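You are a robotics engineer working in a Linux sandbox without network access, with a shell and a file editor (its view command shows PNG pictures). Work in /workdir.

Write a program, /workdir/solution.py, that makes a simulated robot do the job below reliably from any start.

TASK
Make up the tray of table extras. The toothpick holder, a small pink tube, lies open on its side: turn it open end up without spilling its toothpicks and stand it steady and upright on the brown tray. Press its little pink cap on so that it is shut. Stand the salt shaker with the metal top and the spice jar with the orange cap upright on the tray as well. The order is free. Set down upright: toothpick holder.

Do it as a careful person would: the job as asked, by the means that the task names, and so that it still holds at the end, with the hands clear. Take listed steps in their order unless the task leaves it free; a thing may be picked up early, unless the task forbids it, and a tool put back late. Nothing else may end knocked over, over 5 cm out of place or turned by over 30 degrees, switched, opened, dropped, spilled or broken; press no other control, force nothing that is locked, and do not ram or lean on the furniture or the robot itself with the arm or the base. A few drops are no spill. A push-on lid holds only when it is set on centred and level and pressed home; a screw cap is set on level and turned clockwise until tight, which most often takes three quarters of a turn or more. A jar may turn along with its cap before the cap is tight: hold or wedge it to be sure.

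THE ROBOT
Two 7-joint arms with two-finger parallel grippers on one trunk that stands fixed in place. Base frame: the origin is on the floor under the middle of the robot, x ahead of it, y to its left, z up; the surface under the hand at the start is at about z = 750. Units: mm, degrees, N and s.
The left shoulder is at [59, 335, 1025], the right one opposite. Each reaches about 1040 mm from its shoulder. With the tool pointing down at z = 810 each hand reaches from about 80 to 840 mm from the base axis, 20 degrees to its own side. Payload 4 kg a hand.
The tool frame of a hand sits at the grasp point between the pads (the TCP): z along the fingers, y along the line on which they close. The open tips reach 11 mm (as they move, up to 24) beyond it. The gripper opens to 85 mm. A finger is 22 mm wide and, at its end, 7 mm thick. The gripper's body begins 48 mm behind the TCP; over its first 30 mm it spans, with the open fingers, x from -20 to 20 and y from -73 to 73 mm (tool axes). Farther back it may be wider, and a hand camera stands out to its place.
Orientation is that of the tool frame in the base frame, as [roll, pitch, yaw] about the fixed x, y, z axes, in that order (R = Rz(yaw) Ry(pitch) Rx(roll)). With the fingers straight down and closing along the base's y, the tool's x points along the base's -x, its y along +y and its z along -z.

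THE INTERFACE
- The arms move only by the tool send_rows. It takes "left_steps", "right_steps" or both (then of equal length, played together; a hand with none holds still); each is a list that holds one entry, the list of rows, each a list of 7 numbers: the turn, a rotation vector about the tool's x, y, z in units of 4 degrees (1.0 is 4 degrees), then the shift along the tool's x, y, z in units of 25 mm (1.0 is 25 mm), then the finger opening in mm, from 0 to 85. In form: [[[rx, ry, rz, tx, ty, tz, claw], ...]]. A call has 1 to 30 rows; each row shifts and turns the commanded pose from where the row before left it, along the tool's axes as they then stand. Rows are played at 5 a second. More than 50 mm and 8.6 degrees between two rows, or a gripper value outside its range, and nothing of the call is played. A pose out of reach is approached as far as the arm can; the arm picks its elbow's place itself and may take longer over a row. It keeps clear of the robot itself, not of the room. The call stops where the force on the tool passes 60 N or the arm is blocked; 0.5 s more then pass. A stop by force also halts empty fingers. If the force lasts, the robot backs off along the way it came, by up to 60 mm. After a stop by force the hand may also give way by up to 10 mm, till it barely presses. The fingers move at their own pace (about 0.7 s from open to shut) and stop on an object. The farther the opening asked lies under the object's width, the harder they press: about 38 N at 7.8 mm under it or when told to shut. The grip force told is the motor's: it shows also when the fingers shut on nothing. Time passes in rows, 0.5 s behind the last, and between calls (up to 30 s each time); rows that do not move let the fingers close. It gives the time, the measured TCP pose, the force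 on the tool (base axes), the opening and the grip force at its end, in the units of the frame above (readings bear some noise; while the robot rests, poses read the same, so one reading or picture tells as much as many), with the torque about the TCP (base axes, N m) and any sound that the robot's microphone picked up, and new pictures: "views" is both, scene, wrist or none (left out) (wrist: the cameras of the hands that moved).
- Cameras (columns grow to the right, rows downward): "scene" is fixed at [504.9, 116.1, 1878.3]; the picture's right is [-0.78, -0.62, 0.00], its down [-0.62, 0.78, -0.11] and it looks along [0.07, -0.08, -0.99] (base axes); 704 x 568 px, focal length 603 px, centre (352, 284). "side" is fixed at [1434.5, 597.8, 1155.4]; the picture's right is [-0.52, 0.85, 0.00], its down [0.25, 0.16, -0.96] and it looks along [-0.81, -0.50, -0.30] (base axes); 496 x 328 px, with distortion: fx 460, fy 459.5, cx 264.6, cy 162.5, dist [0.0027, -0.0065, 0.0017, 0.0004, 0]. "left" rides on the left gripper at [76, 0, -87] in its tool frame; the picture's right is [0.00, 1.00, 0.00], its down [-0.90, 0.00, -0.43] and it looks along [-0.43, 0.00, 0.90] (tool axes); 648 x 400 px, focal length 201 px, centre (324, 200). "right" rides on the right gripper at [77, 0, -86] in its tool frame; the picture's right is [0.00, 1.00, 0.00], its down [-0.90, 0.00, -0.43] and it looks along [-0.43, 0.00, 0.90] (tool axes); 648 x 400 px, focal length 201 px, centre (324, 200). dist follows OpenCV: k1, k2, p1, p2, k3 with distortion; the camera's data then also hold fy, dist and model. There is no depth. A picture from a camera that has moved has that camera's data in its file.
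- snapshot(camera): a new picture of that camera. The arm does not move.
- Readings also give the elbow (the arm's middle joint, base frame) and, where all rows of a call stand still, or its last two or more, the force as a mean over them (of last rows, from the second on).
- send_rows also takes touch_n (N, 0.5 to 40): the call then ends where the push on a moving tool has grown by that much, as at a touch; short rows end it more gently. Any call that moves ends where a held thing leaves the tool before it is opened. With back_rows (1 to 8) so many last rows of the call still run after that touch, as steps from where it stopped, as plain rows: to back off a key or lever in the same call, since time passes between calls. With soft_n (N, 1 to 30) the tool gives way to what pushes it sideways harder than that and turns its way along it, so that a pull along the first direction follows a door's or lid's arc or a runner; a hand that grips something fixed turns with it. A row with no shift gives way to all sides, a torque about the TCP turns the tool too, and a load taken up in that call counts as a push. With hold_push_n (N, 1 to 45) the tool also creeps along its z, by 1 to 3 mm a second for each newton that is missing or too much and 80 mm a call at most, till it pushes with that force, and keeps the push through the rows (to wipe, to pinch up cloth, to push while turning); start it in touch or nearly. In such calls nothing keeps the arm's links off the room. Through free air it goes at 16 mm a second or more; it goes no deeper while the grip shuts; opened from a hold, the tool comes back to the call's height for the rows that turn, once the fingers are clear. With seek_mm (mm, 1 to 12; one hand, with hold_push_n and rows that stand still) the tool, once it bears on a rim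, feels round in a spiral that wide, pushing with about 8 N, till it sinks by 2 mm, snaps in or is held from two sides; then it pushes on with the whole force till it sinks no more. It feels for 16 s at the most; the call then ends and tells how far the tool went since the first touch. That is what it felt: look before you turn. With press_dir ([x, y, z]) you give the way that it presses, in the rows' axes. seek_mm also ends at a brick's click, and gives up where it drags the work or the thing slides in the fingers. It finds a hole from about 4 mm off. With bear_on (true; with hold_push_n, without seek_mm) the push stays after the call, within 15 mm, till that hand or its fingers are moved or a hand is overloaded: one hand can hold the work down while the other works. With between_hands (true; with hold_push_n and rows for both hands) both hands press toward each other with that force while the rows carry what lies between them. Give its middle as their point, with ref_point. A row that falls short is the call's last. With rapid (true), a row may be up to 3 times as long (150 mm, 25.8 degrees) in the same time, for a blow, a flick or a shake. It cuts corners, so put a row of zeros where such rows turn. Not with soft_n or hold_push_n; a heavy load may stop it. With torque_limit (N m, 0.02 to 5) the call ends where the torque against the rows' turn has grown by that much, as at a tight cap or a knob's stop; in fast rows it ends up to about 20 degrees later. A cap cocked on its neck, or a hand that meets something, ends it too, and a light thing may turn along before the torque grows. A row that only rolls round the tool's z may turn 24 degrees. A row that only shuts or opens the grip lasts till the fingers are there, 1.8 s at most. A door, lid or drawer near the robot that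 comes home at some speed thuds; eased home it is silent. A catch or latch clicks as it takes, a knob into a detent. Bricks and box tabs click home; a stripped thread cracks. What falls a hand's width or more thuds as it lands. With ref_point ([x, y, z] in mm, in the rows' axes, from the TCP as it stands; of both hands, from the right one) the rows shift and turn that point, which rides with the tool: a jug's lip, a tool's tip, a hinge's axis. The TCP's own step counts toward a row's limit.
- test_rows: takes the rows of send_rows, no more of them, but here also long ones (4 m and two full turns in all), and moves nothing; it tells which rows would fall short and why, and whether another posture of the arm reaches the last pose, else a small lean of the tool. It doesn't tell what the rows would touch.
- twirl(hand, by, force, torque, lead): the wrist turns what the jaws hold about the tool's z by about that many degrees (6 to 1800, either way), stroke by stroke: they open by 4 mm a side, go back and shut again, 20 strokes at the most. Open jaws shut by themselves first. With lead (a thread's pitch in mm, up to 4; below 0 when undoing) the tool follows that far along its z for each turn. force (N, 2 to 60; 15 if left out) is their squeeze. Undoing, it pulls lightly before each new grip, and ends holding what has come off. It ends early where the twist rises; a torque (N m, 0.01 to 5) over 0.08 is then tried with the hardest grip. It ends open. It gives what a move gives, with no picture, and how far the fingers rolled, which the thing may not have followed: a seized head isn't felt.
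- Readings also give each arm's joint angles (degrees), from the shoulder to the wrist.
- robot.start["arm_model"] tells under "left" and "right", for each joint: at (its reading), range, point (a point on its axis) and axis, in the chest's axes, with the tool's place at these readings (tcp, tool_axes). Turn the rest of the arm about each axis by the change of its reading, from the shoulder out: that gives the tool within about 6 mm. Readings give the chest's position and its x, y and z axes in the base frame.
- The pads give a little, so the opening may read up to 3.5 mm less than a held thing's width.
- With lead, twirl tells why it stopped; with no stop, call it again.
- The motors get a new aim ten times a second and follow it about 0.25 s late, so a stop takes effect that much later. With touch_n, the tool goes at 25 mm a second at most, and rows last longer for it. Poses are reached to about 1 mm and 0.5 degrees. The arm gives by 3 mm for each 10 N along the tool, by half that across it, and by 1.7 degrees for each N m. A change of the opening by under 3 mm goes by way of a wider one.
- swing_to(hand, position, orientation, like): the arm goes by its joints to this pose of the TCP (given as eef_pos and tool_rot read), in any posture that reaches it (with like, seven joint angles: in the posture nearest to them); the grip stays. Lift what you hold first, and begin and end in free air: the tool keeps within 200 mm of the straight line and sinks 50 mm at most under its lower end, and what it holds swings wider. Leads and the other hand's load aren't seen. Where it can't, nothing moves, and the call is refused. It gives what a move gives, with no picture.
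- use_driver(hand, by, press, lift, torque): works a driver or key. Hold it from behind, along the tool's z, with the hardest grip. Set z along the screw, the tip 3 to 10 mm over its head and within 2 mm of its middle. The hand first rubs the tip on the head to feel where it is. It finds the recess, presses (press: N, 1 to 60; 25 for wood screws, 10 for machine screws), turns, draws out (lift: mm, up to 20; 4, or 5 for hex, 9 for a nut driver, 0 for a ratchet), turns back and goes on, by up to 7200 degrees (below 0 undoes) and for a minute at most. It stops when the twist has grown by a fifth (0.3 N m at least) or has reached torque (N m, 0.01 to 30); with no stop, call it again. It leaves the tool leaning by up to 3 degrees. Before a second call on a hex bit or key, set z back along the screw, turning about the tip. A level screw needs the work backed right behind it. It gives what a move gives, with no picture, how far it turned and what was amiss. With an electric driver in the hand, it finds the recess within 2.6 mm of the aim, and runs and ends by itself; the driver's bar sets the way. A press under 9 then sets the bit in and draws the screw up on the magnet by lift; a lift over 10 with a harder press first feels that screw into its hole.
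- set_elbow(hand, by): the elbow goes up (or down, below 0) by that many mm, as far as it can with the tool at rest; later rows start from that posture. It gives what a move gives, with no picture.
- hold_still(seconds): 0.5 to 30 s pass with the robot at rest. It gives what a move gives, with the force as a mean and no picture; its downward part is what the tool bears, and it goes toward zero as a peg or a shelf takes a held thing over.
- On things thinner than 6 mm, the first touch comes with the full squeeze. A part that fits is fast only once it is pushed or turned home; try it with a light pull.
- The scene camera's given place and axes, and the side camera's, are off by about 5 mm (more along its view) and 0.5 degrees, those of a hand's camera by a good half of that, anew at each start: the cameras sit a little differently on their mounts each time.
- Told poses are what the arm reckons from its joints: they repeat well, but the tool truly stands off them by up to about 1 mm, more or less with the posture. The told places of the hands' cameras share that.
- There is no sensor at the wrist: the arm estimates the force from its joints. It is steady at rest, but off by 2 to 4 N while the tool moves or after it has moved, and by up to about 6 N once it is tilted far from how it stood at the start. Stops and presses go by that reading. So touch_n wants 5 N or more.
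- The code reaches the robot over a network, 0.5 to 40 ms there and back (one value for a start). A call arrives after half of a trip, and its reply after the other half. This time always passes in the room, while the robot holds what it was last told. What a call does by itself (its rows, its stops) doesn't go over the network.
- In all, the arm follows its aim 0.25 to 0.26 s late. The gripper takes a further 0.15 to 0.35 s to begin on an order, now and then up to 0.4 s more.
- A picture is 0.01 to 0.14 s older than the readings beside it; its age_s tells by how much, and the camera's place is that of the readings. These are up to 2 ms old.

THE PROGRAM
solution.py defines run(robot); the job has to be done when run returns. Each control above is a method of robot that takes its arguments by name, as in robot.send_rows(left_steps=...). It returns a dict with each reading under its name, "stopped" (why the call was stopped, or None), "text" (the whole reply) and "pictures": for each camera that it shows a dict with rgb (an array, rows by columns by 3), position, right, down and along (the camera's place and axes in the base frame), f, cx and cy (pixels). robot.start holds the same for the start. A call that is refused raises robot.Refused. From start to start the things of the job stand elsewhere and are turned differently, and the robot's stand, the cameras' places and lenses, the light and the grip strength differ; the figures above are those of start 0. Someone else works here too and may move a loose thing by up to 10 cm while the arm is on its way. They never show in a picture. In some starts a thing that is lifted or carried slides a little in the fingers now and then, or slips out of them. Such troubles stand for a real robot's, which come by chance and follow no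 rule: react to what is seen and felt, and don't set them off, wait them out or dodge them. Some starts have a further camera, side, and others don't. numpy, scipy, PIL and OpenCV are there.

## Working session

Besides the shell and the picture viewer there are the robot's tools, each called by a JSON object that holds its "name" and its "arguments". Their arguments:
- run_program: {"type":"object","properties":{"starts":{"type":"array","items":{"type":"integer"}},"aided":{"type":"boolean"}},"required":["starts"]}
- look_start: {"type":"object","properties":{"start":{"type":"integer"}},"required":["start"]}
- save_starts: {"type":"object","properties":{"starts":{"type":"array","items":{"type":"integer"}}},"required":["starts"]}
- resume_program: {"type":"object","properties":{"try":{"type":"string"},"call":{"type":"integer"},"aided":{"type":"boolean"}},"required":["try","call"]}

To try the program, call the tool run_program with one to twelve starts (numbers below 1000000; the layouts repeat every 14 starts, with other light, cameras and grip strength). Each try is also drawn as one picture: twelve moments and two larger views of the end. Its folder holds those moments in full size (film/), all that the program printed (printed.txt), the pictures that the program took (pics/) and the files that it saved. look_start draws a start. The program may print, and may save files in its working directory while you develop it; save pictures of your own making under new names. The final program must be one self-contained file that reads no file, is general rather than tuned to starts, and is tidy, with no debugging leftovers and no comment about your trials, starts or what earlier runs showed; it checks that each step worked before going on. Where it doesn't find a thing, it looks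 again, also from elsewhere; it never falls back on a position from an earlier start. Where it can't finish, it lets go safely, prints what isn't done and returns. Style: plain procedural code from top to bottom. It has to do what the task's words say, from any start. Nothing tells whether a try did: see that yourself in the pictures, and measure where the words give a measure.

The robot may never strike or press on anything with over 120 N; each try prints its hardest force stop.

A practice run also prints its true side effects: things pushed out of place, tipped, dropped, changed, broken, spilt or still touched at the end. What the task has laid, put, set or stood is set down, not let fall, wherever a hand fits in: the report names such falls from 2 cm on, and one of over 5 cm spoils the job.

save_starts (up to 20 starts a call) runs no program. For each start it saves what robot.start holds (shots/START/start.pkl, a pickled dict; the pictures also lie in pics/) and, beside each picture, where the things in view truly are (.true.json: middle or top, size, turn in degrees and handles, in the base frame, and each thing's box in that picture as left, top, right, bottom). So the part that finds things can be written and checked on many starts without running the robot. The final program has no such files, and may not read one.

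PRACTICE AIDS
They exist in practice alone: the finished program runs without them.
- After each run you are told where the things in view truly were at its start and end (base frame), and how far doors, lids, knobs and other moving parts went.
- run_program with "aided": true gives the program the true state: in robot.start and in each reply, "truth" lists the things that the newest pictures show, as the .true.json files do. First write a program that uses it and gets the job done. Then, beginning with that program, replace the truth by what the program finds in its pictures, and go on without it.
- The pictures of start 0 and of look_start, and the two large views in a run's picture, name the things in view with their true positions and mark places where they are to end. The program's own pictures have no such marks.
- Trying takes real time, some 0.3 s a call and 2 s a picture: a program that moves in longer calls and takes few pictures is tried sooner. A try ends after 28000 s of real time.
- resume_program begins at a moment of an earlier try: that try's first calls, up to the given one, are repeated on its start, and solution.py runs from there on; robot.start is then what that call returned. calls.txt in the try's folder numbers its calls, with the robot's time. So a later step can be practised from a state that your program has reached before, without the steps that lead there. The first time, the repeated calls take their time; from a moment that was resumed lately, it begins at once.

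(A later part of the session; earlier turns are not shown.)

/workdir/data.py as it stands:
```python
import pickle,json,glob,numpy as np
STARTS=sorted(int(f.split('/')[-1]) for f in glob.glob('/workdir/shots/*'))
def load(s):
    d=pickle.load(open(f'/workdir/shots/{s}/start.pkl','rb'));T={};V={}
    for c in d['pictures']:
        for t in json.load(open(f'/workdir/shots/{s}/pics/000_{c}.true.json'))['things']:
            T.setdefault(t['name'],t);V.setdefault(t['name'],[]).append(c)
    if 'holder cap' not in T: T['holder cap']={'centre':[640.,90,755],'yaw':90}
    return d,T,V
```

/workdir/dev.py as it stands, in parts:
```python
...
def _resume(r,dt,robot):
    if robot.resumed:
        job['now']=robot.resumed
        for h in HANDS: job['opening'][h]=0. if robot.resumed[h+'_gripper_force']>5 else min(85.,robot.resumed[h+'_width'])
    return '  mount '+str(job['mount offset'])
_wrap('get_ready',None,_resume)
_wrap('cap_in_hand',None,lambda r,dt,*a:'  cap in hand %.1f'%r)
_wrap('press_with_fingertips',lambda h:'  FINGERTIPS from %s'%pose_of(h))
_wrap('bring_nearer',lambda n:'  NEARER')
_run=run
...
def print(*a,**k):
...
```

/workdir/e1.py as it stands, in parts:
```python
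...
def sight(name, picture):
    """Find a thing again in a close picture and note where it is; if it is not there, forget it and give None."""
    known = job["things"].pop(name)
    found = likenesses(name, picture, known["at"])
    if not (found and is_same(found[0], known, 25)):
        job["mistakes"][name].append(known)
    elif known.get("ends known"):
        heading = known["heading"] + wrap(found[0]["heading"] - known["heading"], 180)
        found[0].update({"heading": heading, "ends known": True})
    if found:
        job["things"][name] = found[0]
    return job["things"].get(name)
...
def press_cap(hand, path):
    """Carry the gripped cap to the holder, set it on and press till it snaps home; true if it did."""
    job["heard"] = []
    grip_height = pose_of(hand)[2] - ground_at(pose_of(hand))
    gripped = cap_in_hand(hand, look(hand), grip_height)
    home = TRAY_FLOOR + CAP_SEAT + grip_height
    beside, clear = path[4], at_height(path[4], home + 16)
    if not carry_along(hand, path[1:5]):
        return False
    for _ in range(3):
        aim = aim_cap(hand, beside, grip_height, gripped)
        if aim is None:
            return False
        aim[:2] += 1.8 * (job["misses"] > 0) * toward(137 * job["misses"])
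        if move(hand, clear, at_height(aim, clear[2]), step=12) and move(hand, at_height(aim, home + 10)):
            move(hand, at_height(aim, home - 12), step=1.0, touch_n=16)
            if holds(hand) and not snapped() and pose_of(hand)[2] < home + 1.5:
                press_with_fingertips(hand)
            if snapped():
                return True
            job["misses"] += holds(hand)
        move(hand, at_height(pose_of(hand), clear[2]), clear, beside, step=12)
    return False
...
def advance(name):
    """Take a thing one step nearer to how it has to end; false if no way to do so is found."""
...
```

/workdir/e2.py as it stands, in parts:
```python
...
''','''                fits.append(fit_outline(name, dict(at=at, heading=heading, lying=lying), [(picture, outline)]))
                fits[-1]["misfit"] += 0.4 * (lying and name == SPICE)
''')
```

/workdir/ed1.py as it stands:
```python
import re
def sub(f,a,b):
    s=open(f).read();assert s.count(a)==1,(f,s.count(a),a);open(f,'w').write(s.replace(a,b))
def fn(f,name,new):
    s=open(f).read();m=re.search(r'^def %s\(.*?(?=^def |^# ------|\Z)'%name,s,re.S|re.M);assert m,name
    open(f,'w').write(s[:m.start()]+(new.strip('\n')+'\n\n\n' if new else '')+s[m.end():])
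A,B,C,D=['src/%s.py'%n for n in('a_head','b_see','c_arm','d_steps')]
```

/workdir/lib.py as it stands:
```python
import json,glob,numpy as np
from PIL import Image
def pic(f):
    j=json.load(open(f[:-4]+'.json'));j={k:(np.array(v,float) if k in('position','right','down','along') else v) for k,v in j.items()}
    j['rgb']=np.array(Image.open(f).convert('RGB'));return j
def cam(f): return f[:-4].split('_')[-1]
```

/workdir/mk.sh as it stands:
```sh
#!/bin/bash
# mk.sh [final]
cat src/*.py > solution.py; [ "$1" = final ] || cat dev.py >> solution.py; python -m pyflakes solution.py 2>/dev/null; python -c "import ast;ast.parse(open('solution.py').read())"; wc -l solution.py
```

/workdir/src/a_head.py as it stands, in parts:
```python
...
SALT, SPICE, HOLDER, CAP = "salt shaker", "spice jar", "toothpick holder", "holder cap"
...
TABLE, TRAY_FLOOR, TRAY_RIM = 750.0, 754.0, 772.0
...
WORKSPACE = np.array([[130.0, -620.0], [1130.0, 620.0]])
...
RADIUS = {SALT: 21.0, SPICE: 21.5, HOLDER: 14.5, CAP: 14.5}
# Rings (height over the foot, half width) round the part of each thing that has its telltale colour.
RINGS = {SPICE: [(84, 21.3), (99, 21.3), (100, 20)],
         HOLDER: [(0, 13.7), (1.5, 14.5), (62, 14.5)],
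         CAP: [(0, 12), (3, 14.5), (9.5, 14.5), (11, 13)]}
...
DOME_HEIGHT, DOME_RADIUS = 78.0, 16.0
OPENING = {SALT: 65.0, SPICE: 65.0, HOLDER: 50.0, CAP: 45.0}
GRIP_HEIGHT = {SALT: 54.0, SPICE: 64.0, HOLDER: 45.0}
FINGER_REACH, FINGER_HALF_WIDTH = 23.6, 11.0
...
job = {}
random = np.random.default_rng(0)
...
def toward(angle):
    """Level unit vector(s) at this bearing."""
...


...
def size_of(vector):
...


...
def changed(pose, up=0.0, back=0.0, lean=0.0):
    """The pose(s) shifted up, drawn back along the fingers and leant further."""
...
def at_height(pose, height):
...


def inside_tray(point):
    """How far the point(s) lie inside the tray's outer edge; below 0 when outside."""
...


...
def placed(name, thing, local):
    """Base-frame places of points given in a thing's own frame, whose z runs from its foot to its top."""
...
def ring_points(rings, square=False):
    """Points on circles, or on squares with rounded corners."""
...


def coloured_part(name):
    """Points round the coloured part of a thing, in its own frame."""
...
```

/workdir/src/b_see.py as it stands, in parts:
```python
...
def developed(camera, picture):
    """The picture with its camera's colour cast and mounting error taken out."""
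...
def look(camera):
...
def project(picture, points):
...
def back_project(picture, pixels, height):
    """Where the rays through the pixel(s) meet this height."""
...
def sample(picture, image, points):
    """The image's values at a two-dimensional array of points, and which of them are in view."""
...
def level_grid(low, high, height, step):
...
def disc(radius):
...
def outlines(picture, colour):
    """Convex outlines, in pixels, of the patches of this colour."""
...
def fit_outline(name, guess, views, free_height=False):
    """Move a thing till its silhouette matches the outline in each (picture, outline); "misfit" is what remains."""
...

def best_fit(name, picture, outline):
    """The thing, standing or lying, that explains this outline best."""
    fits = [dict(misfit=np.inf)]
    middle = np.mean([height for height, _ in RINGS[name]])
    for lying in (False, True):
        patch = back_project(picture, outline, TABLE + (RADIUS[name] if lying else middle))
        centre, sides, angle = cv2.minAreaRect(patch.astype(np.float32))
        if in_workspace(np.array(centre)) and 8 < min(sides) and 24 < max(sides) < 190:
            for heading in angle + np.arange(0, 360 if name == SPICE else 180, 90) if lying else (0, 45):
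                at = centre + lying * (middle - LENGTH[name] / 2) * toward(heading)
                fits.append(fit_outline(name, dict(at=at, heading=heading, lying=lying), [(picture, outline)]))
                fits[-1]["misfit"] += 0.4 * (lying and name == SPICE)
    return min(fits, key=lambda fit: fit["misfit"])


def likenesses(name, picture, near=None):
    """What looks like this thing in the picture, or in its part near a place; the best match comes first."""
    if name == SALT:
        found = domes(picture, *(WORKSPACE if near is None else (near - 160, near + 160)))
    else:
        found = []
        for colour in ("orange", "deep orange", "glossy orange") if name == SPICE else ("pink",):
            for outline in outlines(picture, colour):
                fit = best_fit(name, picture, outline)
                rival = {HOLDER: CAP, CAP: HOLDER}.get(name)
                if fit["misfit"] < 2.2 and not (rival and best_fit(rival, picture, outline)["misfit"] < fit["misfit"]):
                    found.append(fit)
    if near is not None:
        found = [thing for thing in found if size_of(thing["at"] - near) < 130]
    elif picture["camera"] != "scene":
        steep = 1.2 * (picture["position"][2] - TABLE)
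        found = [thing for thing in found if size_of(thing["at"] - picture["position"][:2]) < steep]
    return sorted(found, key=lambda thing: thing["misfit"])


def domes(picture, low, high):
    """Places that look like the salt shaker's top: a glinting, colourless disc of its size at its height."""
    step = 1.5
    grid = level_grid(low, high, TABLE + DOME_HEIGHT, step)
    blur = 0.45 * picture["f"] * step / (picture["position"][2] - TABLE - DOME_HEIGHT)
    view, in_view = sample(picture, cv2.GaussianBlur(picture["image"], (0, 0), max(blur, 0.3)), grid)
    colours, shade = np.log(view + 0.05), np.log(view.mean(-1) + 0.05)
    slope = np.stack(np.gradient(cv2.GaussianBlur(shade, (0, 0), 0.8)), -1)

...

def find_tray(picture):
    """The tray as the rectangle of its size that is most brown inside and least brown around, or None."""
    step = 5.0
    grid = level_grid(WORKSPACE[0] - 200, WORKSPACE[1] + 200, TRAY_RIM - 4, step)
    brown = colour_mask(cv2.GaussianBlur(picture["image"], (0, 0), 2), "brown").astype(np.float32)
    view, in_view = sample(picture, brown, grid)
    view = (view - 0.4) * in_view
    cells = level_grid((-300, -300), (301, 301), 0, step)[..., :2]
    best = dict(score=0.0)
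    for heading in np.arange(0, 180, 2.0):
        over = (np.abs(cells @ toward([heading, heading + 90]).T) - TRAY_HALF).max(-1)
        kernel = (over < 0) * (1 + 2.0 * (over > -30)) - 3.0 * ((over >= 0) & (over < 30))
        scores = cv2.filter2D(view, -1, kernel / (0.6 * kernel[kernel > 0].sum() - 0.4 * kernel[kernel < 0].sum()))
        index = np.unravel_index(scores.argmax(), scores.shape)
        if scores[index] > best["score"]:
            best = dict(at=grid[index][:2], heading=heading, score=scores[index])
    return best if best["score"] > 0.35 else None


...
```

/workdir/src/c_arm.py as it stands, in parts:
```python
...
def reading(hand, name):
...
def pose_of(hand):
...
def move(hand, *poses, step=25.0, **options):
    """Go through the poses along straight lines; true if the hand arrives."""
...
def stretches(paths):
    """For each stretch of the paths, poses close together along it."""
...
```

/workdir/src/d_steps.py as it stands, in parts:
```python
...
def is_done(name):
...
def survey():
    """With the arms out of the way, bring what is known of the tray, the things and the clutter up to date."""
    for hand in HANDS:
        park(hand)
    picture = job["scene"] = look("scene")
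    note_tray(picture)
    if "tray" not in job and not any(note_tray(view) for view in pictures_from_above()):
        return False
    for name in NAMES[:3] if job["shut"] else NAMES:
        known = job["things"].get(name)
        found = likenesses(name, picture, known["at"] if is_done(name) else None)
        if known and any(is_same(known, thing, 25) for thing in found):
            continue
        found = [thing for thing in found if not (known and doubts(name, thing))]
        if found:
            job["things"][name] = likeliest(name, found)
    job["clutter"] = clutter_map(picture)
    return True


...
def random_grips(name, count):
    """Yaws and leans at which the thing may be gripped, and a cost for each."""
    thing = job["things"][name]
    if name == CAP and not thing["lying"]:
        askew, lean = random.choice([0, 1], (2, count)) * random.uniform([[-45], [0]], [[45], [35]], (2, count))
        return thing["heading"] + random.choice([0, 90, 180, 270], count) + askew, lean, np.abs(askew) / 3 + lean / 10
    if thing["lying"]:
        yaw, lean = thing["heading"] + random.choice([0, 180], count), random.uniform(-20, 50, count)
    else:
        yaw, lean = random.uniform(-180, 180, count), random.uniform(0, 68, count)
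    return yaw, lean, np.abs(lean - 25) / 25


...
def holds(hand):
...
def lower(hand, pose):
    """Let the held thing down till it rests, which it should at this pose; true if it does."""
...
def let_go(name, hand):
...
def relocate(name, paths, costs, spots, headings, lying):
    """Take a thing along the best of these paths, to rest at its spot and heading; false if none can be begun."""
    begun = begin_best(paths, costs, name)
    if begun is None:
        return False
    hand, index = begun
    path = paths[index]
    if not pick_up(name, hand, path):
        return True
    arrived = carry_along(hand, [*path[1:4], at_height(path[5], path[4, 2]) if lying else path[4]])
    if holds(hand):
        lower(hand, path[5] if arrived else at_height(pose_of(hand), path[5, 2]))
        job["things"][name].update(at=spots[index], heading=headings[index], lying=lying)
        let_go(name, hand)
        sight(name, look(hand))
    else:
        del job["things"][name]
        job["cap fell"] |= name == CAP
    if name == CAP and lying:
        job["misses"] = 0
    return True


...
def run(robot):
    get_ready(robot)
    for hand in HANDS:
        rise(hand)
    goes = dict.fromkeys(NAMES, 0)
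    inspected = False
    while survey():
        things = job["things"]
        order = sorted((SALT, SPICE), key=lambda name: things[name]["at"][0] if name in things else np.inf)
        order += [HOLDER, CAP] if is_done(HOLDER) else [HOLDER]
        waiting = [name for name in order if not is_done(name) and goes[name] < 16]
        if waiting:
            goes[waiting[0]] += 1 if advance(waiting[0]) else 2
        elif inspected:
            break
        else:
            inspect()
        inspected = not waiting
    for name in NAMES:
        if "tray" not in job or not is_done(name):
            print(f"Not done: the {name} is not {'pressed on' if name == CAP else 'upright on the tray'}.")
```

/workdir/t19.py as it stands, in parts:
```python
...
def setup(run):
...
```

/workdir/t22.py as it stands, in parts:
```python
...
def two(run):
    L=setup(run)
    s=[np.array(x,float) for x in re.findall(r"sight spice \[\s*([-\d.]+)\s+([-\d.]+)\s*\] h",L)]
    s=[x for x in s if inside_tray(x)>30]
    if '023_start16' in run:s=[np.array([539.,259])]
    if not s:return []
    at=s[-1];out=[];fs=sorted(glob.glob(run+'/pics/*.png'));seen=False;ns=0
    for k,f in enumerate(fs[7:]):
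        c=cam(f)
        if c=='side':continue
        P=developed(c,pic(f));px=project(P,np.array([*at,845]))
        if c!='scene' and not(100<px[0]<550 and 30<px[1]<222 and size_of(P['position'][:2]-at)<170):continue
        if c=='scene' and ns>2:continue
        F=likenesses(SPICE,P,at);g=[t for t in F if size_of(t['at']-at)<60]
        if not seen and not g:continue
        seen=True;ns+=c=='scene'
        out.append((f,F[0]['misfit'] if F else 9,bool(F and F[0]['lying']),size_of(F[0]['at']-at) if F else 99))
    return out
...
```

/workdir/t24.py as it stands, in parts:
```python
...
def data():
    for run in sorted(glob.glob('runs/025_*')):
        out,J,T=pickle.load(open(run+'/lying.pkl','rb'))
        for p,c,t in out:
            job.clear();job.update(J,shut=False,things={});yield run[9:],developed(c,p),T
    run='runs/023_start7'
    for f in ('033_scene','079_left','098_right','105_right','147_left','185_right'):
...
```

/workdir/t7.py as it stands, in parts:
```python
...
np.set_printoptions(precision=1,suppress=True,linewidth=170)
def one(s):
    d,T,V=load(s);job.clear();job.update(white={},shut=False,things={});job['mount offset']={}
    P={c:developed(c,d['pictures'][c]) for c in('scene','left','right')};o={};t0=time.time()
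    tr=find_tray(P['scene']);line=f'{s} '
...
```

View /workdir/v/m.png

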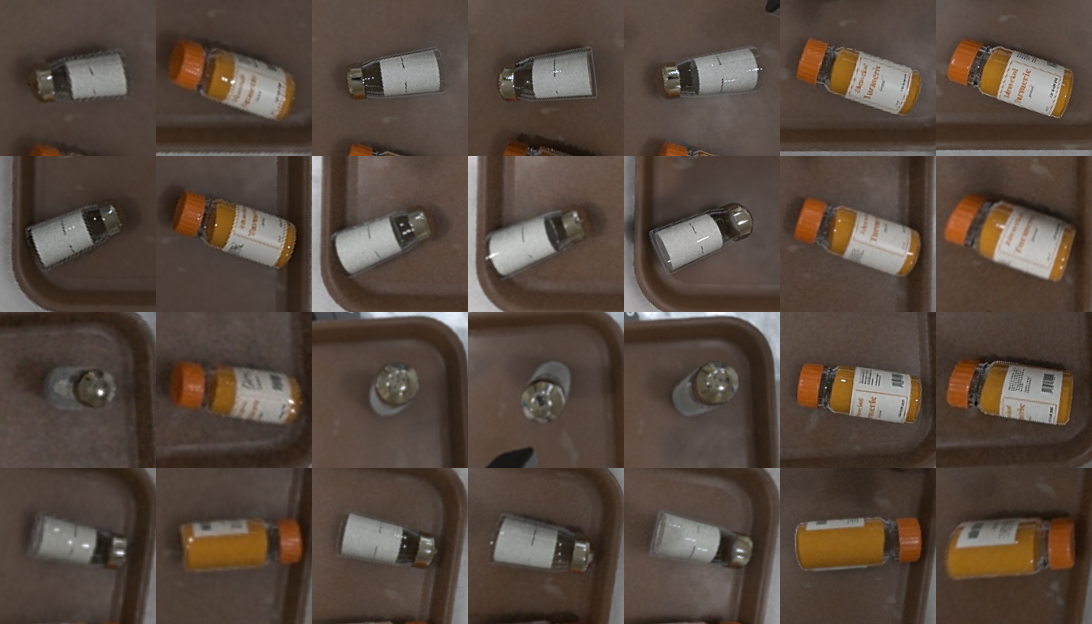

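```bash
cd /workdir && cat > e3.py <<'EOF'
from ed1 import *
s=open(B).read();a=s.index('def domes');b=s.index('def find_tray')
s=s[:a]+'''def view_from_above(picture, low, high, height, step):
    """The picture laid flat at a height: its grid, what is in view, the brightness, its slope, and the tint."""
    grid = level_grid(low, high, height, step)
    blur = 0.45 * picture["f"] * step / (picture["position"][2] - height)
    view, in_view = sample(picture, cv2.GaussianBlur(picture["image"], (0, 0), max(blur, 0.3)), grid)
    shade = np.log(view.mean(-1) + 0.05)
    slope = np.stack(np.gradient(cv2.GaussianBlur(shade, (0, 0), 0.8)), -1)
    return grid, in_view, shade, slope, -np.diff(np.log(view + 0.05))


def mean_over(values, region):
    return cv2.filter2D(values, -1, region / region.sum())


def edge_facing(slope, angle):
    return np.abs(slope @ np.float32(toward(angle))) - np.abs(slope @ np.float32(toward(angle + 90)))


def peaks(score, radius):
    return map(tuple, np.argwhere((score == cv2.dilate(score, disc(radius))) & (score > 1.05)))


def standing_shakers(picture, low, high):
    """Places that look like the salt shaker's top: a glinting, colourless disc of its size at its height."""
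    step = 1.5
    grid, in_view, shade, slope, tints = view_from_above(picture, low, high, TABLE + DOME_HEIGHT, step)
    rims, middle = [], disc(11 / step)
    for angle in range(0, 360, 15):
        edge = edge_facing(slope, angle)
        shifts = [-np.round(toward(angle) * (DOME_RADIUS + extra) / step).astype(int) for extra in (-1.5, 0, 1.5)]
        rims.append(np.max([np.roll(edge, shift, (0, 1)) for shift in shifts], 0))
    rim = cv2.GaussianBlur(np.clip(np.array(rims) / 0.1, -0.5, 1).mean(0), (0, 0), 0.7)
    glint = cv2.dilate(shade - cv2.medianBlur(shade, 5), disc(9 / step))
    grain = mean_over(np.abs(shade - cv2.GaussianBlur(shade, (0, 0), 1.5)), middle)
    tint = np.abs(mean_over(tints, middle) - [0.05, 0.13]).sum(-1)
    score = (rim + 0.3 * np.minimum(glint / 0.5, 1) + 0.3 * np.minimum(grain / 0.06, 1) - tint
             - 0.3 * np.maximum(np.abs(mean_over(shade, middle) - np.log(0.28)) - 0.3, 0))
    if "tray" in job:
        score += (inside_tray(grid) > 35) * np.maximum(0.3 - 3 * tint, 0)
    return [dict(at=grid[peak][:2], heading=0.0, lying=False, misfit=1.6 - score[peak])
            for peak in peaks(score * in_view, 20 / step)]


def lying_shakers(picture, low, high):
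    """Places that look like the salt shaker on its side: an even white body, a dark neck and a glinting top."""
    step = 2.0
    grid, in_view, shade, slope, tints = view_from_above(picture, low, high, TRAY_FLOOR + RADIUS[SALT], step)
    grain = np.abs(shade - cv2.GaussianBlur(shade, (0, 0), 1.5))
    flaws = 2 * size_of(slope) + np.abs(tints).sum(-1) + np.maximum(np.log(0.33) - shade, 0)
    cells = level_grid((-50, -50), (51, 51), 0, step)[..., :2]
    headings, scores = np.arange(0, 360, 6.0), []
    for heading in headings:
        along, across = cells @ toward(heading), cells @ toward(heading + 90)
        body, neck, top = ((np.abs(along - middle) < half) & (np.abs(across) < 11)
                           for middle, half in ((14, 19), (-20, 5), (-34, 6)))
        lengthwise = np.clip(cv2.dilate(edge_facing(slope, heading + 90), disc(1)) / 0.08, -1, 1)
        sides = [mean_over(lengthwise, (np.abs(along - 6) < 32) & (np.abs(side * across - 17.5 - along / 16) < 1.5))
                 for side in (-1, 1)]
        shoulder = mean_over(slope @ np.float32(toward(heading)), (np.abs(along + 12) < 2) & (np.abs(across) < 11))
        parts=[np.minimum(mean_over(shade, body) - mean_over(shade, neck), 0.6),np.minimum(shoulder / 0.12, 1),
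               np.minimum(*sides),np.minimum(mean_over(grain, top) / 0.08, 1),mean_over(flaws, body)]
        scores.append(0.6*parts[0]+0.3*parts[1]+0.6*parts[2]+0.4*parts[3]-parts[4]);PARTS.append(parts)
    best, score = np.argmax(scores, 0), np.max(scores, 0)
    return [dict(at=grid[peak][:2], heading=headings[best[peak]], lying=True, misfit=1.6 - score[peak],parts=[p[peak] for p in PARTS[-60+best[peak]]])
            for peak in peaks(score * in_view, 30 / step)]


'''+s[b:]
open(B,'w').write(s)
sub(B,"        found = domes(picture, *(WORKSPACE if near is None else (near - 160, near + 160)))\n","""        bounds = WORKSPACE if near is None else (near - 160, near + 160)
        found = lying_shakers(picture, *bounds) or standing_shakers(picture, *bounds)
""")
EOF
python e3.py; sed -i 's/domes(/standing_shakers(/' t19.py; cat > t25.py <<'EOF'
import t24,t19,time,sys
from t24 import *
from data import load,STARTS
t19.PARTS=[]
def neg(s):
    d,T,V=load(s);job.clear();job.update(white={},shut=False,things={});job['mount offset']={};o=[]
    for c in('scene','left','right'):
        t19.PARTS.clear();P=developed(c,d['pictures'][c])
        F=[f for f in lying_shakers(P,*WORKSPACE) if c=='scene' or size_of(f['at']-P['position'][:2])<1.2*(P['position'][2]-TABLE)]
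        if F:
            f=min(F,key=lambda f:f['misfit']);o.append((1.6-f['misfit'],s,c,f['at'].round(),size_of(f['at']-T[SALT]['centre'][:2])<70,np.array(f['parts'])))
    return o
from multiprocessing import Pool
pool=Pool(2)
for r,P,T in data():
    c=np.array(T[SALT][:2],float)
    if P['camera']!='scene' and size_of(P['position'][:2]-c)>170:continue
    t19.PARTS.clear();F=sorted(lying_shakers(P,c-160,c+160),key=lambda f:f['misfit'])[:1]
    print(r[5:],P['camera'][0],T[SALT][3],*['%.2f %s h%.0f %s'%(1.6-f['misfit'],(f['at']-c).round(),f['heading'],np.array(f['parts'])) for f in F])
t0=time.time();R=sorted(sum(pool.map(neg,STARTS[::3]),[]),key=lambda r:-r[0]);print(time.time()-t0)
for r in R[:7]:print('%.2f'%r[0],*r[1:])
EOF
python t25.py
```

```text
31 s 93 1.49 [0. 4.] h96 [0.6  1.   0.86 1.   0.09]
31 l 93 1.52 [-2.  6.] h96 [0.6  1.   0.9  1.   0.08]
31 l 93 1.52 [2. 0.] h96 [0.6  1.   0.89 1.   0.07]
31 l 93 1.54 [-4.  6.] h102 [0.6  1.   0.92 1.   0.07]
31 l 93 1.56 [-4.  4.] h102 [0.6  1.   0.96 1.   0.07]
31 l 93 1.53 [-4.  0.] h96 [0.6  1.   0.91 1.   0.08]
33 s 93 1.51 [-4.  0.] h294 [0.6  1.   0.92 1.   0.1 ]
33 l 93 1.52 [ 4. -6.] h288 [0.6  1.   0.89 1.   0.07]
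33 l 93 1.50 [  4. -10.] h300 [0.6  1.   0.86 1.   0.08]
33 r 93 1.55 [0. 2.] h294 [0.6  1.   0.94 1.   0.07]
34 s 0 1.14 [ -88. -138.] h114 [0.6  0.93 0.45 0.95 0.15]
34 r 0 1.40 [-86. -62.] h90 [0.6  1.   0.91 1.   0.2 ]
34 r 0 1.17 [-106.   24.] h72 [0.6  1.   0.43 1.   0.15]
34 r 0 1.22 [-92. -54.] h78 [0.6  0.78 0.81 0.94 0.23]
36 s 93 1.47 [0. 4.] h258 [0.6  1.   0.89 1.   0.13]
36 l 93 1.54 [-2. -4.] h258 [0.6  1.   0.94 1.   0.08]
36 l 93 1.51 [ 0. -6.] h258 [0.6  1.   0.87 1.   0.07]
36 l 93 1.51 [-2.  0.] h252 [0.6  1.   0.91 1.   0.1 ]
36 l 93 1.49 [-6. -6.] h252 [0.6  1.   0.86 1.   0.09]
36 l 93 1.53 [-2. -8.] h258 [0.6  1.   0.91 1.   0.07]
7 s 93 1.48 [-2. -2.] h240 [0.6  1.   0.82 1.   0.07]
7 l 93 1.44 [0. 0.] h252 [0.6  1.   0.83 1.   0.12]
7 r 93 1.49 [-2. -4.] h240 [0.6  1.   0.84 1.   0.07]
7 r 93 1.54 [ 0. -4.] h240 [0.6  1.   0.92 1.   0.07]
7 l 93 1.42 [134. -10.] h192 [0.6  1.   0.8  1.   0.12]
7 r 93 1.52 [-2. -8.] h240 [0.6  1.   0.89 1.   0.08]
201.02711939811707
1.57 3 scene [346. 274.] False [0.6  1.   0.95 1.   0.06]
1.55 15 scene [542. 250.] False [0.6  1.   0.9  1.   0.05]
1.48 51 scene [582. 338.] False [0.6  0.9  0.92 1.   0.1 ]
1.47 42 scene [ 424. -210.] False [0.6  1.   0.75 1.   0.04]
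1.45 54 left [712. 470.] False [0.6  1.   0.84 1.   0.11]
1.45 12 scene [782. 370.] False [0.6  1.   0.76 1.   0.07]
1.45 27 scene [ 494. -330.] False [0.6  1.   0.86 1.   0.13]
```

```bash
cd /workdir && rm -f v/m.png; cat > t26.py <<'EOF'
from t24 import *
from data import load
ims=[]
for s,c,at in ((3,'scene',(346,274)),(15,'scene',(542,250)),(51,'scene',(582,338)),(42,'scene',(424,-210)),(54,'left',(712,470)),(12,'scene',(782,370)),(27,'scene',(494,-330))):
    d,T,V=load(s);job.clear();job.update(white={},shut=False,things={});job['mount offset']={};P=developed(c,d['pictures'][c]);at=np.array(at,float)
    ims.append(np.clip(sample(P,P['image'],level_grid(at-70,at+70,775,1))[0]*300,0,255).astype(np.uint8))
Image.fromarray(np.hstack(ims)).save('v/m.png')
EOF
python t26.py
```

```text
(no output)
```

View /workdir/v/m.png

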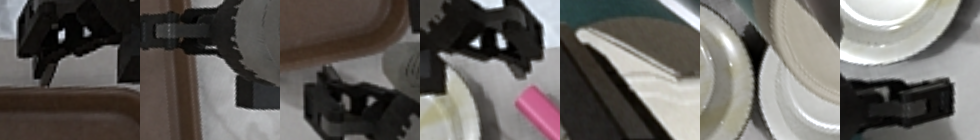

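```bash
cd /workdir && cat > e4.py <<'EOF'
from ed1 import *
fn(B,'lying_shakers','''
def lying_shakers(picture, low, high):
    """Places that look like the salt shaker on its side: an even white body, a dark neck and a glinting top."""
    step = 2.5
    grid, in_view, shade, slope, tints = view_from_above(picture, low, high, TRAY_FLOOR + RADIUS[SALT], step)
    grain = np.abs(shade - cv2.GaussianBlur(shade, (0, 0), 1.5))
    flaws = 2 * size_of(slope) + np.abs(tints).sum(-1) + np.maximum(np.log(0.33) - shade, 0)
    black = mean_over(np.float32(shade < np.log(0.15)), disc(40 / step))
    cells = level_grid((-50, -50), (51, 51), 0, step)[..., :2]
    headings, scores = np.arange(0, 360, 7.5), []
    for heading in headings:
        along, across = cells @ toward(heading), cells @ toward(heading + 90)
        foot, body, shoulder, neck, top = ((np.abs(along - middle) < half) & (np.abs(across) < 11)
                                           for middle, half in ((42, 2), (14, 19), (-12, 2), (-20, 5), (-34, 6)))
        crosswise, lengthwise = (np.clip(cv2.dilate(edge_facing(slope, heading + turn), disc(1)) / 0.09, -1, 1)
                                 for turn in (0, 90))
        edges = [mean_over(lengthwise, (np.abs(along - 6) < 32) & (np.abs(side * across - 17.5 - along / 16) < 1.5))
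                 for side in (-1, 1)] + [mean_over(crosswise, foot), mean_over(crosswise, shoulder)]
        parts=[*edges,np.minimum(mean_over(shade, body) - mean_over(shade, neck), 0.6),np.minimum(mean_over(grain, top) / 0.1, 1),mean_over(flaws, body),black,mean_over(shade,neck),mean_over(shade,top),mean_over(shade,body)]
        scores.append(0.4*np.min(edges,0)+0.4*np.mean(edges,0)+0.6*parts[4]+0.4*parts[5]-parts[6]-2*black);PARTS.append(parts)
    best, score = np.argmax(scores, 0), np.max(scores, 0)
    return [dict(at=grid[peak][:2], heading=headings[best[peak]], lying=True, misfit=1.6 - score[peak],parts=[p[peak] for p in PARTS[-48+best[peak]]])
            for peak in peaks(score * in_view, 30 / step)]
''')
EOF
python e4.py; cat > t25.py <<'EOF'
import t24,t19,time,sys
from t24 import *
t19.PARTS=[]
def neg(run):
    o=[];L=setup(run);fs=sorted(glob.glob(run+'/pics/*.png'))[4:];sc=[f for f in fs if 'scene' in f];hs=[f for f in fs if 'scene' not in f]
    for f in [sc[0],sc[-1]]+hs[:3]+hs[-3:]:
        t19.PARTS.clear();P=developed(cam(f),pic(f));m=back_project(P,np.array([324.,170]),775)
        F=lying_shakers(P,*(WORKSPACE if 'scene' in f else (m-130,m+130)))
        if F:
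            g=min(F,key=lambda f:f['misfit']);o.append((1.6-g['misfit'],f[5:].replace('pics/',''),g['at'].round(),np.array(g['parts'])))
    return o
from multiprocessing import Pool
pool=Pool(2);G=[]
for r,P,T in data():
    c=np.array(T[SALT][:2],float)
    if P['camera']!='scene' and size_of(P['position'][:2]-c)>170 or T[SALT][3]<45:continue
    t19.PARTS.clear();F=sorted(lying_shakers(P,c-160,c+160),key=lambda f:f['misfit'])[:1]
    if F and size_of(F[0]['at']-c)<20:G.append([1.6-F[0]['misfit'],size_of(F[0]['at']-c),*F[0]['parts']])
    else:print('missed',r,P['camera'],P['position'].round(),F and (F[0]['at']-c,F[0]['misfit']))
print(len(G));print(np.percentile(G,[0,50,100],0))
t0=time.time();R=sorted(sum(pool.map(neg,[r for r in sorted(glob.glob('runs/02[03]_*')) if r!='runs/023_start7']),[]),key=lambda r:-r[0]);print(time.time()-t0,len(R))
for r in R[:8]:print('%.2f'%r[0],*r[1:])
EOF
python t25.py
```

```text
22
[[ 1.27  0.    0.75  0.83  0.92  1.    0.6   0.92  0.08 -0.   -1.83 -1.38 -0.89]
 [ 1.39  5.    0.93  0.91  1.    1.    0.6   1.    0.09  0.   -1.59 -1.16 -0.6 ]
 [ 1.43 10.31  0.97  0.96  1.    1.    0.6   1.    0.14  0.02 -1.37 -1.   -0.41]]
101.42438745498657 142
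1.21 020_start10/013_scene.png [ 595. -495.] [ 0.6   0.64  1.    0.67  0.6   1.    0.08 -0.   -1.21 -0.96 -0.47]
1.21 020_start10/316_scene.png [ 595. -495.] [ 0.6   0.64  1.    0.67  0.6   1.    0.08 -0.   -1.23 -0.97 -0.48]
1.21 023_start16/259_scene.png [ 550. -492.] [ 0.71  0.6   0.99  0.68  0.6   1.    0.09  0.   -1.09 -0.89 -0.36]
1.20 023_start16/014_scene.png [ 550. -492.] [ 0.72  0.59  0.98  0.67  0.6   1.    0.09 -0.   -1.07 -0.88 -0.34]
1.14 023_start25/021_left.png [726. -88.] [ 0.6   0.68  0.84  0.89  0.6   1.    0.08  0.04 -1.54 -1.14 -0.78]
1.13 023_start22/013_scene.png [682. 548.] [ 0.52  0.52  0.64  0.91  0.59  1.    0.09  0.   -1.43 -1.23 -0.84]
1.13 020_start11/021_left.png [ 729. -107.] [ 1.    0.61  0.59  1.    0.6   1.    0.13  0.03 -1.68 -0.98 -0.59]
1.12 023_start22/228_scene.png [682. 548.] [ 0.52  0.51  0.64  0.87  0.58  1.    0.08  0.   -1.43 -1.23 -0.84]
```

```bash
cd /workdir && cat > e5.py <<'EOF'
from ed1 import *
s=open(B).read();a=s.index("        parts=[*edges");b=s.index("def find_tray")
s=s[:a]+'''        contrast = np.minimum(mean_over(shade, body) - mean_over(shade, neck), 0.6)
        scores.append(0.4 * np.min(edges, 0) + 0.4 * np.mean(edges, 0) + 0.6 * contrast
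                      + 4 * np.minimum(mean_over(grain, top), 0.1) - mean_over(flaws, body) - 2 * black)
    best, score = np.argmax(scores, 0), np.max(scores, 0) * in_view
    if picture["camera"] == "scene":
        first_shade = view_from_above(job["first scene"], low, high, TRAY_FLOOR + RADIUS[SALT], step)[2]
        score *= mean_over(np.abs(shade - first_shade), disc(40 / step)) > 0.1
    return [dict(at=grid[peak][:2], heading=headings[best[peak]], lying=True, misfit=1.6 - score[peak])
            for peak in peaks(score, 1.18, 30 / step)]


'''+s[b:]
open(B,'w').write(s)
fn(B,'peaks','''
def peaks(score, least, radius):
    return map(tuple, np.argwhere((score == cv2.dilate(score, disc(radius))) & (score > least)))
''')
sub(B,'peaks(score * in_view, 20 / step)','peaks(score * in_view, 1.05, 20 / step)')
fn(B,'likenesses','''
def likenesses(name, picture, known=None):
    """What looks like this thing in the picture, or in its part near the known place; the best match comes first."""
    if name == SALT:
        bounds = (known["at"] - 160, known["at"] + 160) if known else WORKSPACE
        if known and not known["lying"] and picture["camera"] != "scene":
            found = standing_shakers(picture, *bounds) or lying_shakers(picture, *bounds)
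        else:
            found = lying_shakers(picture, *bounds) or standing_shakers(picture, *bounds)
    else:
        found = []
        for colour in ("orange", "deep orange", "glossy orange") if name == SPICE else ("pink",):
            for outline in outlines(picture, colour):
                fit = best_fit(name, picture, outline)
                rival = {HOLDER: CAP, CAP: HOLDER}.get(name)
                if fit["misfit"] < 2.2 and not (rival and best_fit(rival, picture, outline)["misfit"] < fit["misfit"]):
                    found.append(fit)
    if known:
        found = [thing for thing in found if size_of(thing["at"] - known["at"]) < 130]
    elif picture["camera"] != "scene":
        steep = 1.2 * (picture["position"][2] - TABLE)
        found = [thing for thing in found if size_of(thing["at"] - picture["position"][:2]) < steep]
    return sorted(found, key=lambda thing: thing["misfit"])
''')
sub(D,'likenesses(name, picture, known["at"] if is_done(name) else None)','likenesses(name, picture, known if is_done(name) else None)')
sub(D,'likenesses(name, picture, known["at"])','likenesses(name, picture, known)')
sub(D,'''    picture = job["scene"] = look("scene")
''','''    picture = job["scene"] = look("scene")
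    job.setdefault("first scene", picture)
''')
sub(A,'GRIP_HEIGHT = {SALT: 54.0,','GRIP_HEIGHT = {SALT: 44.0,')
sub(D,'random.uniform(-180, 180, count), random.uniform(0, 68, count)','random.uniform(-180, 180, count), random.uniform(15, 68, count)')
fn(D,'carry_along','''
def is_free(point):
    """Whether a thing may be set down here: off the tray's rim, and clear of the other things and the clutter."""
    clutter = sample(job["scene"], job["clutter"], np.array([[[*point[:2], TABLE]]]))[0]
    return abs(inside_tray(point) - 10) > 40 and clutter.item() < 0.1


def carry_along(hand, poses):
    """Take the held thing through the poses in short stages; true if it arrives.

    A change in the fingers' opening tells that it is sliding out.  It is then taken no further than to a free place.
    """
    width, sliding = reading(hand, "width"), False
    for pose in np.concatenate(list(stretches(np.array(poses)[None])), 1)[0]:
        if not (move(hand, changed(pose, up=25 * sliding), step=18) and holds(hand)):
            return False
        if sliding or abs(reading(hand, "width") - width) > 1.2:
            if is_free(pose):
                return False
            sliding = True
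            move(hand, changed(pose, up=25))
    return holds(hand)
''')
sub(D,'''    if holds(hand):
        lower(hand, path[5] if arrived else at_height(pose_of(hand), path[5, 2]))
        job["things"][name].update(at=spots[index], heading=headings[index], lying=lying)
        let_go(name, hand)
        sight(name, look(hand))
    else:
        del job["things"][name]
        job["cap fell"] |= name == CAP
''','''    if holds(hand):
        lower(hand, path[5] if arrived else at_height(pose_of(hand), path[5, 2]))
    arrived = arrived and holds(hand)
    let_go(name, hand)
    if arrived:
        job["things"][name].update(at=spots[index], heading=headings[index], lying=lying)
        sight(name, look(hand))
    else:
        del job["things"][name]
        job["cap fell"] |= name == CAP
''')
sub(D,'''        if waiting:
            goes[waiting[0]] += 1 if advance(waiting[0]) else 2
''','''        if waiting:
            goes[waiting[0]] += 1
            if not advance(waiting[0]):
                goes[waiting[0]] += 2
                things.pop(waiting[0], None)
''')
# dev: resume needs the first scene
sub('dev.py',"        job['now']=robot.resumed\n","        job['now']=robot.resumed\n        import glob,json;from PIL import Image\n        try:\n            f=[f for f in sorted(glob.glob('/workdir/runs/*/pics/0[01]*_scene.png')) if '000_' not in f and size_of(np.array(json.load(open(f[:-4]+'.json'))['position'])-robot.start['pictures']['scene']['position'])<.3][0]\n            job['first scene']=developed('scene',dict(robot.start['pictures']['scene'],rgb=np.array(Image.open(f).convert('RGB'))))\n        except Exception as e: print('no first scene',e)\n")
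EOF
python e5.py; ./mk.sh; sed -i 's/likenesses(SPICE,P,at)/likenesses(SPICE,P,dict(at=at))/' t22.py; cat > t27.py <<'EOF'
from t24 import *
for r,P,T in data():
    if SPICE not in T:continue
    c=np.array(T[SPICE][:2],float)
    if P['camera']!='scene' and size_of(P['position'][:2]-c)>140:continue
    F=likenesses(SPICE,P,dict(at=c))
    print(r[5:],P['camera'][0],*['%s %s h%.0f m%.2f |'%(f['lying'],(f['at']-c).round(),f['heading']%360,f['misfit']) for f in F[:2]])
EOF
python t27.py
```

```text
1276 solution.py
31 s False [-42. -60.] h46 m1.29 | False [-41. -59.] h1 m1.45 |
31 l True [ 1. -2.] h69 m1.65 |
31 l True [-0. -2.] h69 m1.75 |
31 l True [-3. -2.] h73 m1.48 |
31 l True [-2. -4.] h72 m0.94 |
33 s False [-32. -53.] h46 m1.49 | False [-33. -54.] h354 m1.69 |
33 l True [ 0. -4.] h72 m1.53 |
34 s False [-23. -63.] h40 m1.06 | False [-23. -64.] h40 m1.57 |
34 l True [ 1. -1.] h83 m1.29 |
34 l True [-1. -4.] h82 m1.10 |
36 s True [-5. 94.] h93 m1.06 | False [-1. 38.] h46 m1.62 |
36 l
36 l True [-7.  6.] h268 m1.44 | True [-12.   9.] h260 m1.83 |
36 l True [-11.  88.] h96 m1.57 |
```

```bash
cd /workdir && python - <<'EOF'
import pickle
out,J,T=pickle.load(open('runs/025_start31/lying.pkl','rb'))
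print(out[0][2])
from data import load
d,T,V=load(0)
for n in('lid','spice jar','salt shaker'):print(T.get(n))
EOF
cat > t28.py <<'EOF'
import t19
from t24 import *
D=[(r,P,T,dict(job)) for r,P,T in data() if SPICE in T and (P['camera']=='scene' or size_of(P['position'][:2]-np.array(T[SPICE][:2]))<140)]
H={'31':72,'33':71,'34':82,'36':274}
for rings in ([(84,21.3),(99,21.3),(100,20)],[(83,20),(99,20),(100,19)],[(82,19.5),(99,19.5),(100,18.5)],[(80,20),(99,20),(100,19)]):
    RINGS[SPICE]=rings;o=[]
    for r,P,T,J in D:
        job.clear();job.update(J);g=dict(at=np.array(T[SPICE][:2],float),heading=H[r[5:]],lying=True);e=project(P,placed(SPICE,g,coloured_part(SPICE))).mean(0)
        m=[]
        for col in("orange","deep orange","glossy orange"):
            O=[x for x in outlines(P,col) if size_of(x.mean(0)-e)<25]
            m.append(min([fit_outline(SPICE,g,[(P,x)])['misfit'] for x in O],default=9))
        o.append(min(m))
    print(rings,np.array(o))
EOF
python t28.py
```

```text
{'salt shaker': {'name': 'salt shaker', 'centre': [518.0, 258.0, 773.0], 'size': [42.0, 42.0, 88.0], 'yaw': 22.0, 'tilt': 93, 'foot_top_z': [745.0, 800.0]}, 'spice jar': {'name': 'spice jar', 'centre': [611.0, 269.0, 776.0], 'size': [43.0, 43.0, 100.0], 'yaw': 162.0, 'tilt': 90, 'foot_top_z': [753.0, 798.0]}}
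None
{'name': 'spice jar', 'centre': [1013.0, 260.0, 800.0], 'size': [43.0, 43.0, 100.0], 'yaw': 6.0, 'tilt': 0, 'foot_top_z': [750.0, 850.0], 'box': [75, 224, 111, 254]}
{'name': 'salt shaker', 'centre': [888.0, -100.0, 794.0], 'size': [42.0, 42.0, 88.0], 'yaw': -84.0, 'tilt': 0, 'foot_top_z': [750.0, 838.0], 'box': [257, 116, 283, 151]}
[(84, 21.3), (99, 21.3), (100, 20)] [1.54 1.25 1.35 1.08 0.54 1.37 1.13 1.7  0.89 0.7  0.71 2.47 1.04 1.2 ]
[(83, 20), (99, 20), (100, 19)] [1.16 0.68 0.83 0.6  0.39 0.92 0.64 1.35 0.47 0.92 0.53 5.27 1.3  0.95]
[(82, 19.5), (99, 19.5), (100, 18.5)] [1.   0.5  0.6  0.45 0.56 0.7  0.45 1.21 0.43 1.11 0.62 1.99 1.5  0.91]
[(80, 20), (99, 20), (100, 19)] [0.95 0.65 0.62 0.56 0.75 0.67 0.52 1.18 0.6  1.26 0.79 2.08 1.63 1.04]
```

```bash
cd /workdir && cat > e6.py <<'EOF'
from ed1 import *
sub(A,'SPICE: [(84, 21.3), (99, 21.3), (100, 20)]','SPICE: [(83, 19.7), (99, 19.7), (100, 18.7)]')
sub(B,'''                fits[-1]["misfit"] += 0.4 * (lying and name == SPICE)
''','''                if lying and name == SPICE:
                    fits[-1]["misfit"] += 1.0 - 1.3 * spice_shows(picture, fits[-1])
''')
sub(B,'''def best_fit(''','''def spice_shows(picture, jar):
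    """How well, from 0 to 1, the yellow spice shows above and below the label if the jar lies like this."""
    bands = placed(SPICE, jar, ring_points([(height, 19) for height in (4, 8, 12, 62, 66, 70)])).reshape(2, -1, 3)
    hue, saturation, _ = cv2.split(cv2.cvtColor(sample(picture, picture["image"], bands)[0], cv2.COLOR_RGB2HSV))
    return min(1, ((hue > 26) & (hue < 55) & (saturation > 0.55)).mean(1).min() / 0.25)


def best_fit(''')
EOF
python e6.py; python t27.py; python t22.py; sed -i 's/job.update(white={},shut=False,things={});job\[.mount offset.\]={}$/&/' t7.py; python - <<'EOF'
s=open('/workdir/t7.py').read()
if 'first scene' not in s: open('/workdir/t7.py','w').write(s.replace("o={};t0=time.time()","o={};t0=time.time();job['first scene']=P['scene']").replace("def one(s):","lying_shakers=lambda *a:[]\ndef one(s):"))
EOF
python t7.py 2>&1 | grep -i "spice\|salt" | cut -c1-150
```

```text
31 s False [-42. -60.] h46 m1.25 | False [-41. -59.] h46 m1.44 |
31 l True [ 0. -2.] h70 m1.59 |
31 l True [-1. -2.] h70 m1.35 |
31 l True [-3. -2.] h73 m1.02 |
31 l True [-2. -5.] h71 m1.06 |
33 s True [-6. -2.] h72 m1.12 | False [-32. -53.] h354 m1.35 |
33 l True [ 0. -5.] h72 m1.56 |
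34 s False [-23. -62.] h40 m1.06 | False [-22. -64.] h40 m1.55 |
34 l True [ 1. -1.] h82 m0.81 |
34 l True [ 0. -5.] h81 m1.97 |
36 s True [-1. 10.] h273 m0.23 | False [-1. 38.] h1 m1.53 |
36 l
36 l True [-7.  7.] h268 m1.05 | True [-11.   9.] h262 m1.40 |
36 l True [-3.  5.] h275 m0.61 |
127 [0.16 0.38 0.77 0.98]
020_start8/pics/098_scene.png 1.23 False 2
020_start8/pics/173_scene.png 1.15 False 2
023_start20/pics/124_left.png 1.40 False 2
0 ('salt shaker', 'left', 'false first', ([638.5, 505. ]), False, (0.25), [])
1 ('salt shaker', 'left', 'false first', ([598., 505.]), False, (0.38), [])
3 ('salt shaker', 'scene', 'false first', ([616. , 542.5]), False, (0.19), (0.18))
6 ('salt shaker', 'left', 'false first', ([556., 520.]), False, (0.27), [])
8 ('salt shaker', 'left', 'false first', ([599.5, 482.5]), False, (0.35), [])
9 ('salt shaker', 'left', 'false first', ([569.5, 545.5]), False, (0.43), [])
10 ('salt shaker', 'left', 'false first', ([647.5, 520. ]), False, (0.53), [])
11 ('toothpick holder', 'missed') ('salt shaker', 'left', 'false first', ([592., 451.]), False, (0.4), [])
13 ('salt shaker', 'left', 'false first', ([562., 481.]), False, (0.45), [])
14 ('salt shaker', 'left', 'false first', ([644.5, 509.5]), False, (0.35), [])
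15 ('salt shaker', 'left', 'false first', ([604. , 491.5]), False, (0.46), [])
16 ('holder cap', 'scene', 'lying?') ('salt shaker', 'left', 'false first', ([602.5, 532. ]), False, (0.38), [])
17 ('salt shaker', 'left', 'false first', ([553., 514.]), False, (0.51), [])
20 ('salt shaker', 'left', 'false first', ([559., 517.]), False, (0.29), [])
22 ('salt shaker', 'left', 'false first', ([593.5, 497.5]), False, (0.25), [])
23 ('salt shaker', 'left', 'false first', ([566.5, 568. ]), False, (0.34), [])
24 ('salt shaker', 'left', 'false first', ([641.5, 490. ]), False, (0.32), [])
27 ('salt shaker', 'left', 'false first', ([571. , 470.5]), False, (0.42), [])
28 ('salt shaker', 'left', 'false first', ([646., 508.]), False, (0.54), [])
29 ('salt shaker', 'left', 'false first', ([596.5, 490. ]), False, (0.27), [])
30 ('salt shaker', 'left', 'false first', ([592., 517.]), False, (0.44), [])
31 ('salt shaker', 'left', 'false first', ([557.5, 518.5]), False, (0.43), [])
32 ('salt shaker', 'left', 'false first', ([607. , 560.5]), False, (0.38), [])
33 ('salt shaker', 'left', 'false first', ([596.5, 457. ]), False, (0.28), (0.25))
34 ('salt shaker', 'left', 'false first', ([563.5, 499. ]), False, (0.3), [])
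36 ('salt shaker', 'left', 'false first', ([598. , 515.5]), False, (0.36), [])
38 ('salt shaker', 'left', 'false first', ([640. , 518.5]), False, (0.43), [])
39 ('salt shaker', 'left', 'false first', ([589., 451.]), False, (0.32), [])
41 ('salt shaker', 'left', 'false first', ([565., 466.]), False, (0.52), [])
42 ('salt shaker', 'left', 'false first', ([637. , 518.5]), False, (0.51), [])
43 ('salt shaker', 'scene', 'false first', ([662.5, 545.5]), False, (0.26), (0.24))
44 ('salt shaker', 'left', 'false first', ([605.5, 517. ]), False, (0.39), [])
45 ('salt shaker', 'left', 'false first', ([554.5, 496. ]), False, (0.44), [])
47 ('salt shaker', 'left', 'false first', ([596.5, 463. ]), False, (0.33), [])
48 ('salt shaker', 'left', 'false first', ([559., 517.]), False, (0.34), [])
50 ('salt shaker', 'left', 'false first', ([602.5, 485.5]), False, (0.49), [])
51 ('salt shaker', 'left', 'false first', ([560.5, 557.5]), False, (0.38), [])
52 ('salt shaker', 'left', 'false first', ([632.5, 502. ]), False, (0.21), [])
55 ('salt shaker', 'left', 'false first', ([553. , 455.5]), False, (0.4), [])
('spice jar', True) 60 [ 2.33  7.21 13.77 17.37] [0.25 0.57 0.83 0.95]
('salt shaker', True) 60 [ 0.71  7.83 12.16 16.28] [0.02 0.11 0.22 0.35]
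('salt shaker', 'false', True) 52 [0.19 0.4  0.52 0.55]
('salt shaker', 'false', False) 43 [0.21 0.38 0.51 0.54]
('salt shaker', False) 24 [ 0.71  4.08  7.89 11.01] [0.04 0.19 0.48 0.55]
('spice jar', False) 8 [ 1.68  4.64 10.89 12.63] [0.52 1.15 1.44 1.44]
('spice jar', 'false', True) 1 [2.08 2.08 2.08 2.08]
```

```bash
cd /workdir && cat > t28.py <<'EOF'
import t19
from t24 import *
H={'31':72,'33':71,'34':82,'36':274}
for r,P,T in data():
    if not(SPICE in T and (P['camera']=='scene' or size_of(P['position'][:2]-np.array(T[SPICE][:2]))<140)):continue
    g=dict(at=np.array(T[SPICE][:2],float),heading=H[r[5:]],lying=True);e=project(P,placed(SPICE,g,coloured_part(SPICE))).mean(0)
    F=[fit_outline(SPICE,g,[(P,x)]) for col in("orange","deep orange","glossy orange") for x in outlines(P,col) if size_of(x.mean(0)-e)<25]
    f=min(F,key=lambda f:f['misfit'])
    bands = placed(SPICE, f, ring_points([(h, 19) for h in range(2,82,6)])).reshape(14, -1, 3)
    hue, sat, v = cv2.split(cv2.cvtColor(sample(P, P["image"], bands)[0], cv2.COLOR_RGB2HSV))
    y=(hue > 26) & (hue < 55) & (sat > 0.55)
    print(r[5:],P['camera'][0],'m%.2f h%.0f'%(f['misfit'],f['heading']),(f['at']-g['at']).round(),''.join('%d'%min(9,10*x) for x in y.mean(1)),''.join('%d'%min(9,10*x) for x in ((sat<.3)&(v>.42)).mean(1)),'hue %.0f'%np.median(hue[:12][sat[:12]>.6]))
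EOF
python t28.py
```

```text
31 s m1.11 h70 [ 1. -4.] 30000002387420 49998885400000 hue 33
31 l m0.59 h70 [ 0. -2.] 00000234699610 23567654300000 hue 36
31 l m0.74 h70 [-1. -2.] 30000003498521 69999986400000 hue 35
31 l m0.53 h73 [-3. -2.] 30000000088700 49999999900000 hue 35
31 l m0.42 h71 [-2. -5.] 50000000058820 39999898910000 hue 35
33 s m0.85 h72 [-6. -2.] 40000000399610 38888886500000 hue 34
33 l m0.56 h72 [ 0. -5.] 30000000199600 59999999700000 hue 33
34 s m1.31 h82 [ 1. -2.] 10000002497310 36767573300000 hue 33
34 l m0.42 h82 [ 1. -1.] 50000000099910 39678796900000 hue 35
34 l m0.97 h81 [-0. -5.] 80000000059720 07557776630000 hue 34
36 s m0.53 h273 [-1. 10.] 66666666688410 03012211100000 hue 34
36 l m2.06 h196 [-53.  37.] 00000000000000 64200000000000 hue 24
36 l m1.35 h268 [-7.  7.] 54444555567631 02112221110000 hue 36
36 l m0.91 h275 [-3.  5.] 77777777799300 11111212200000 hue 35
```

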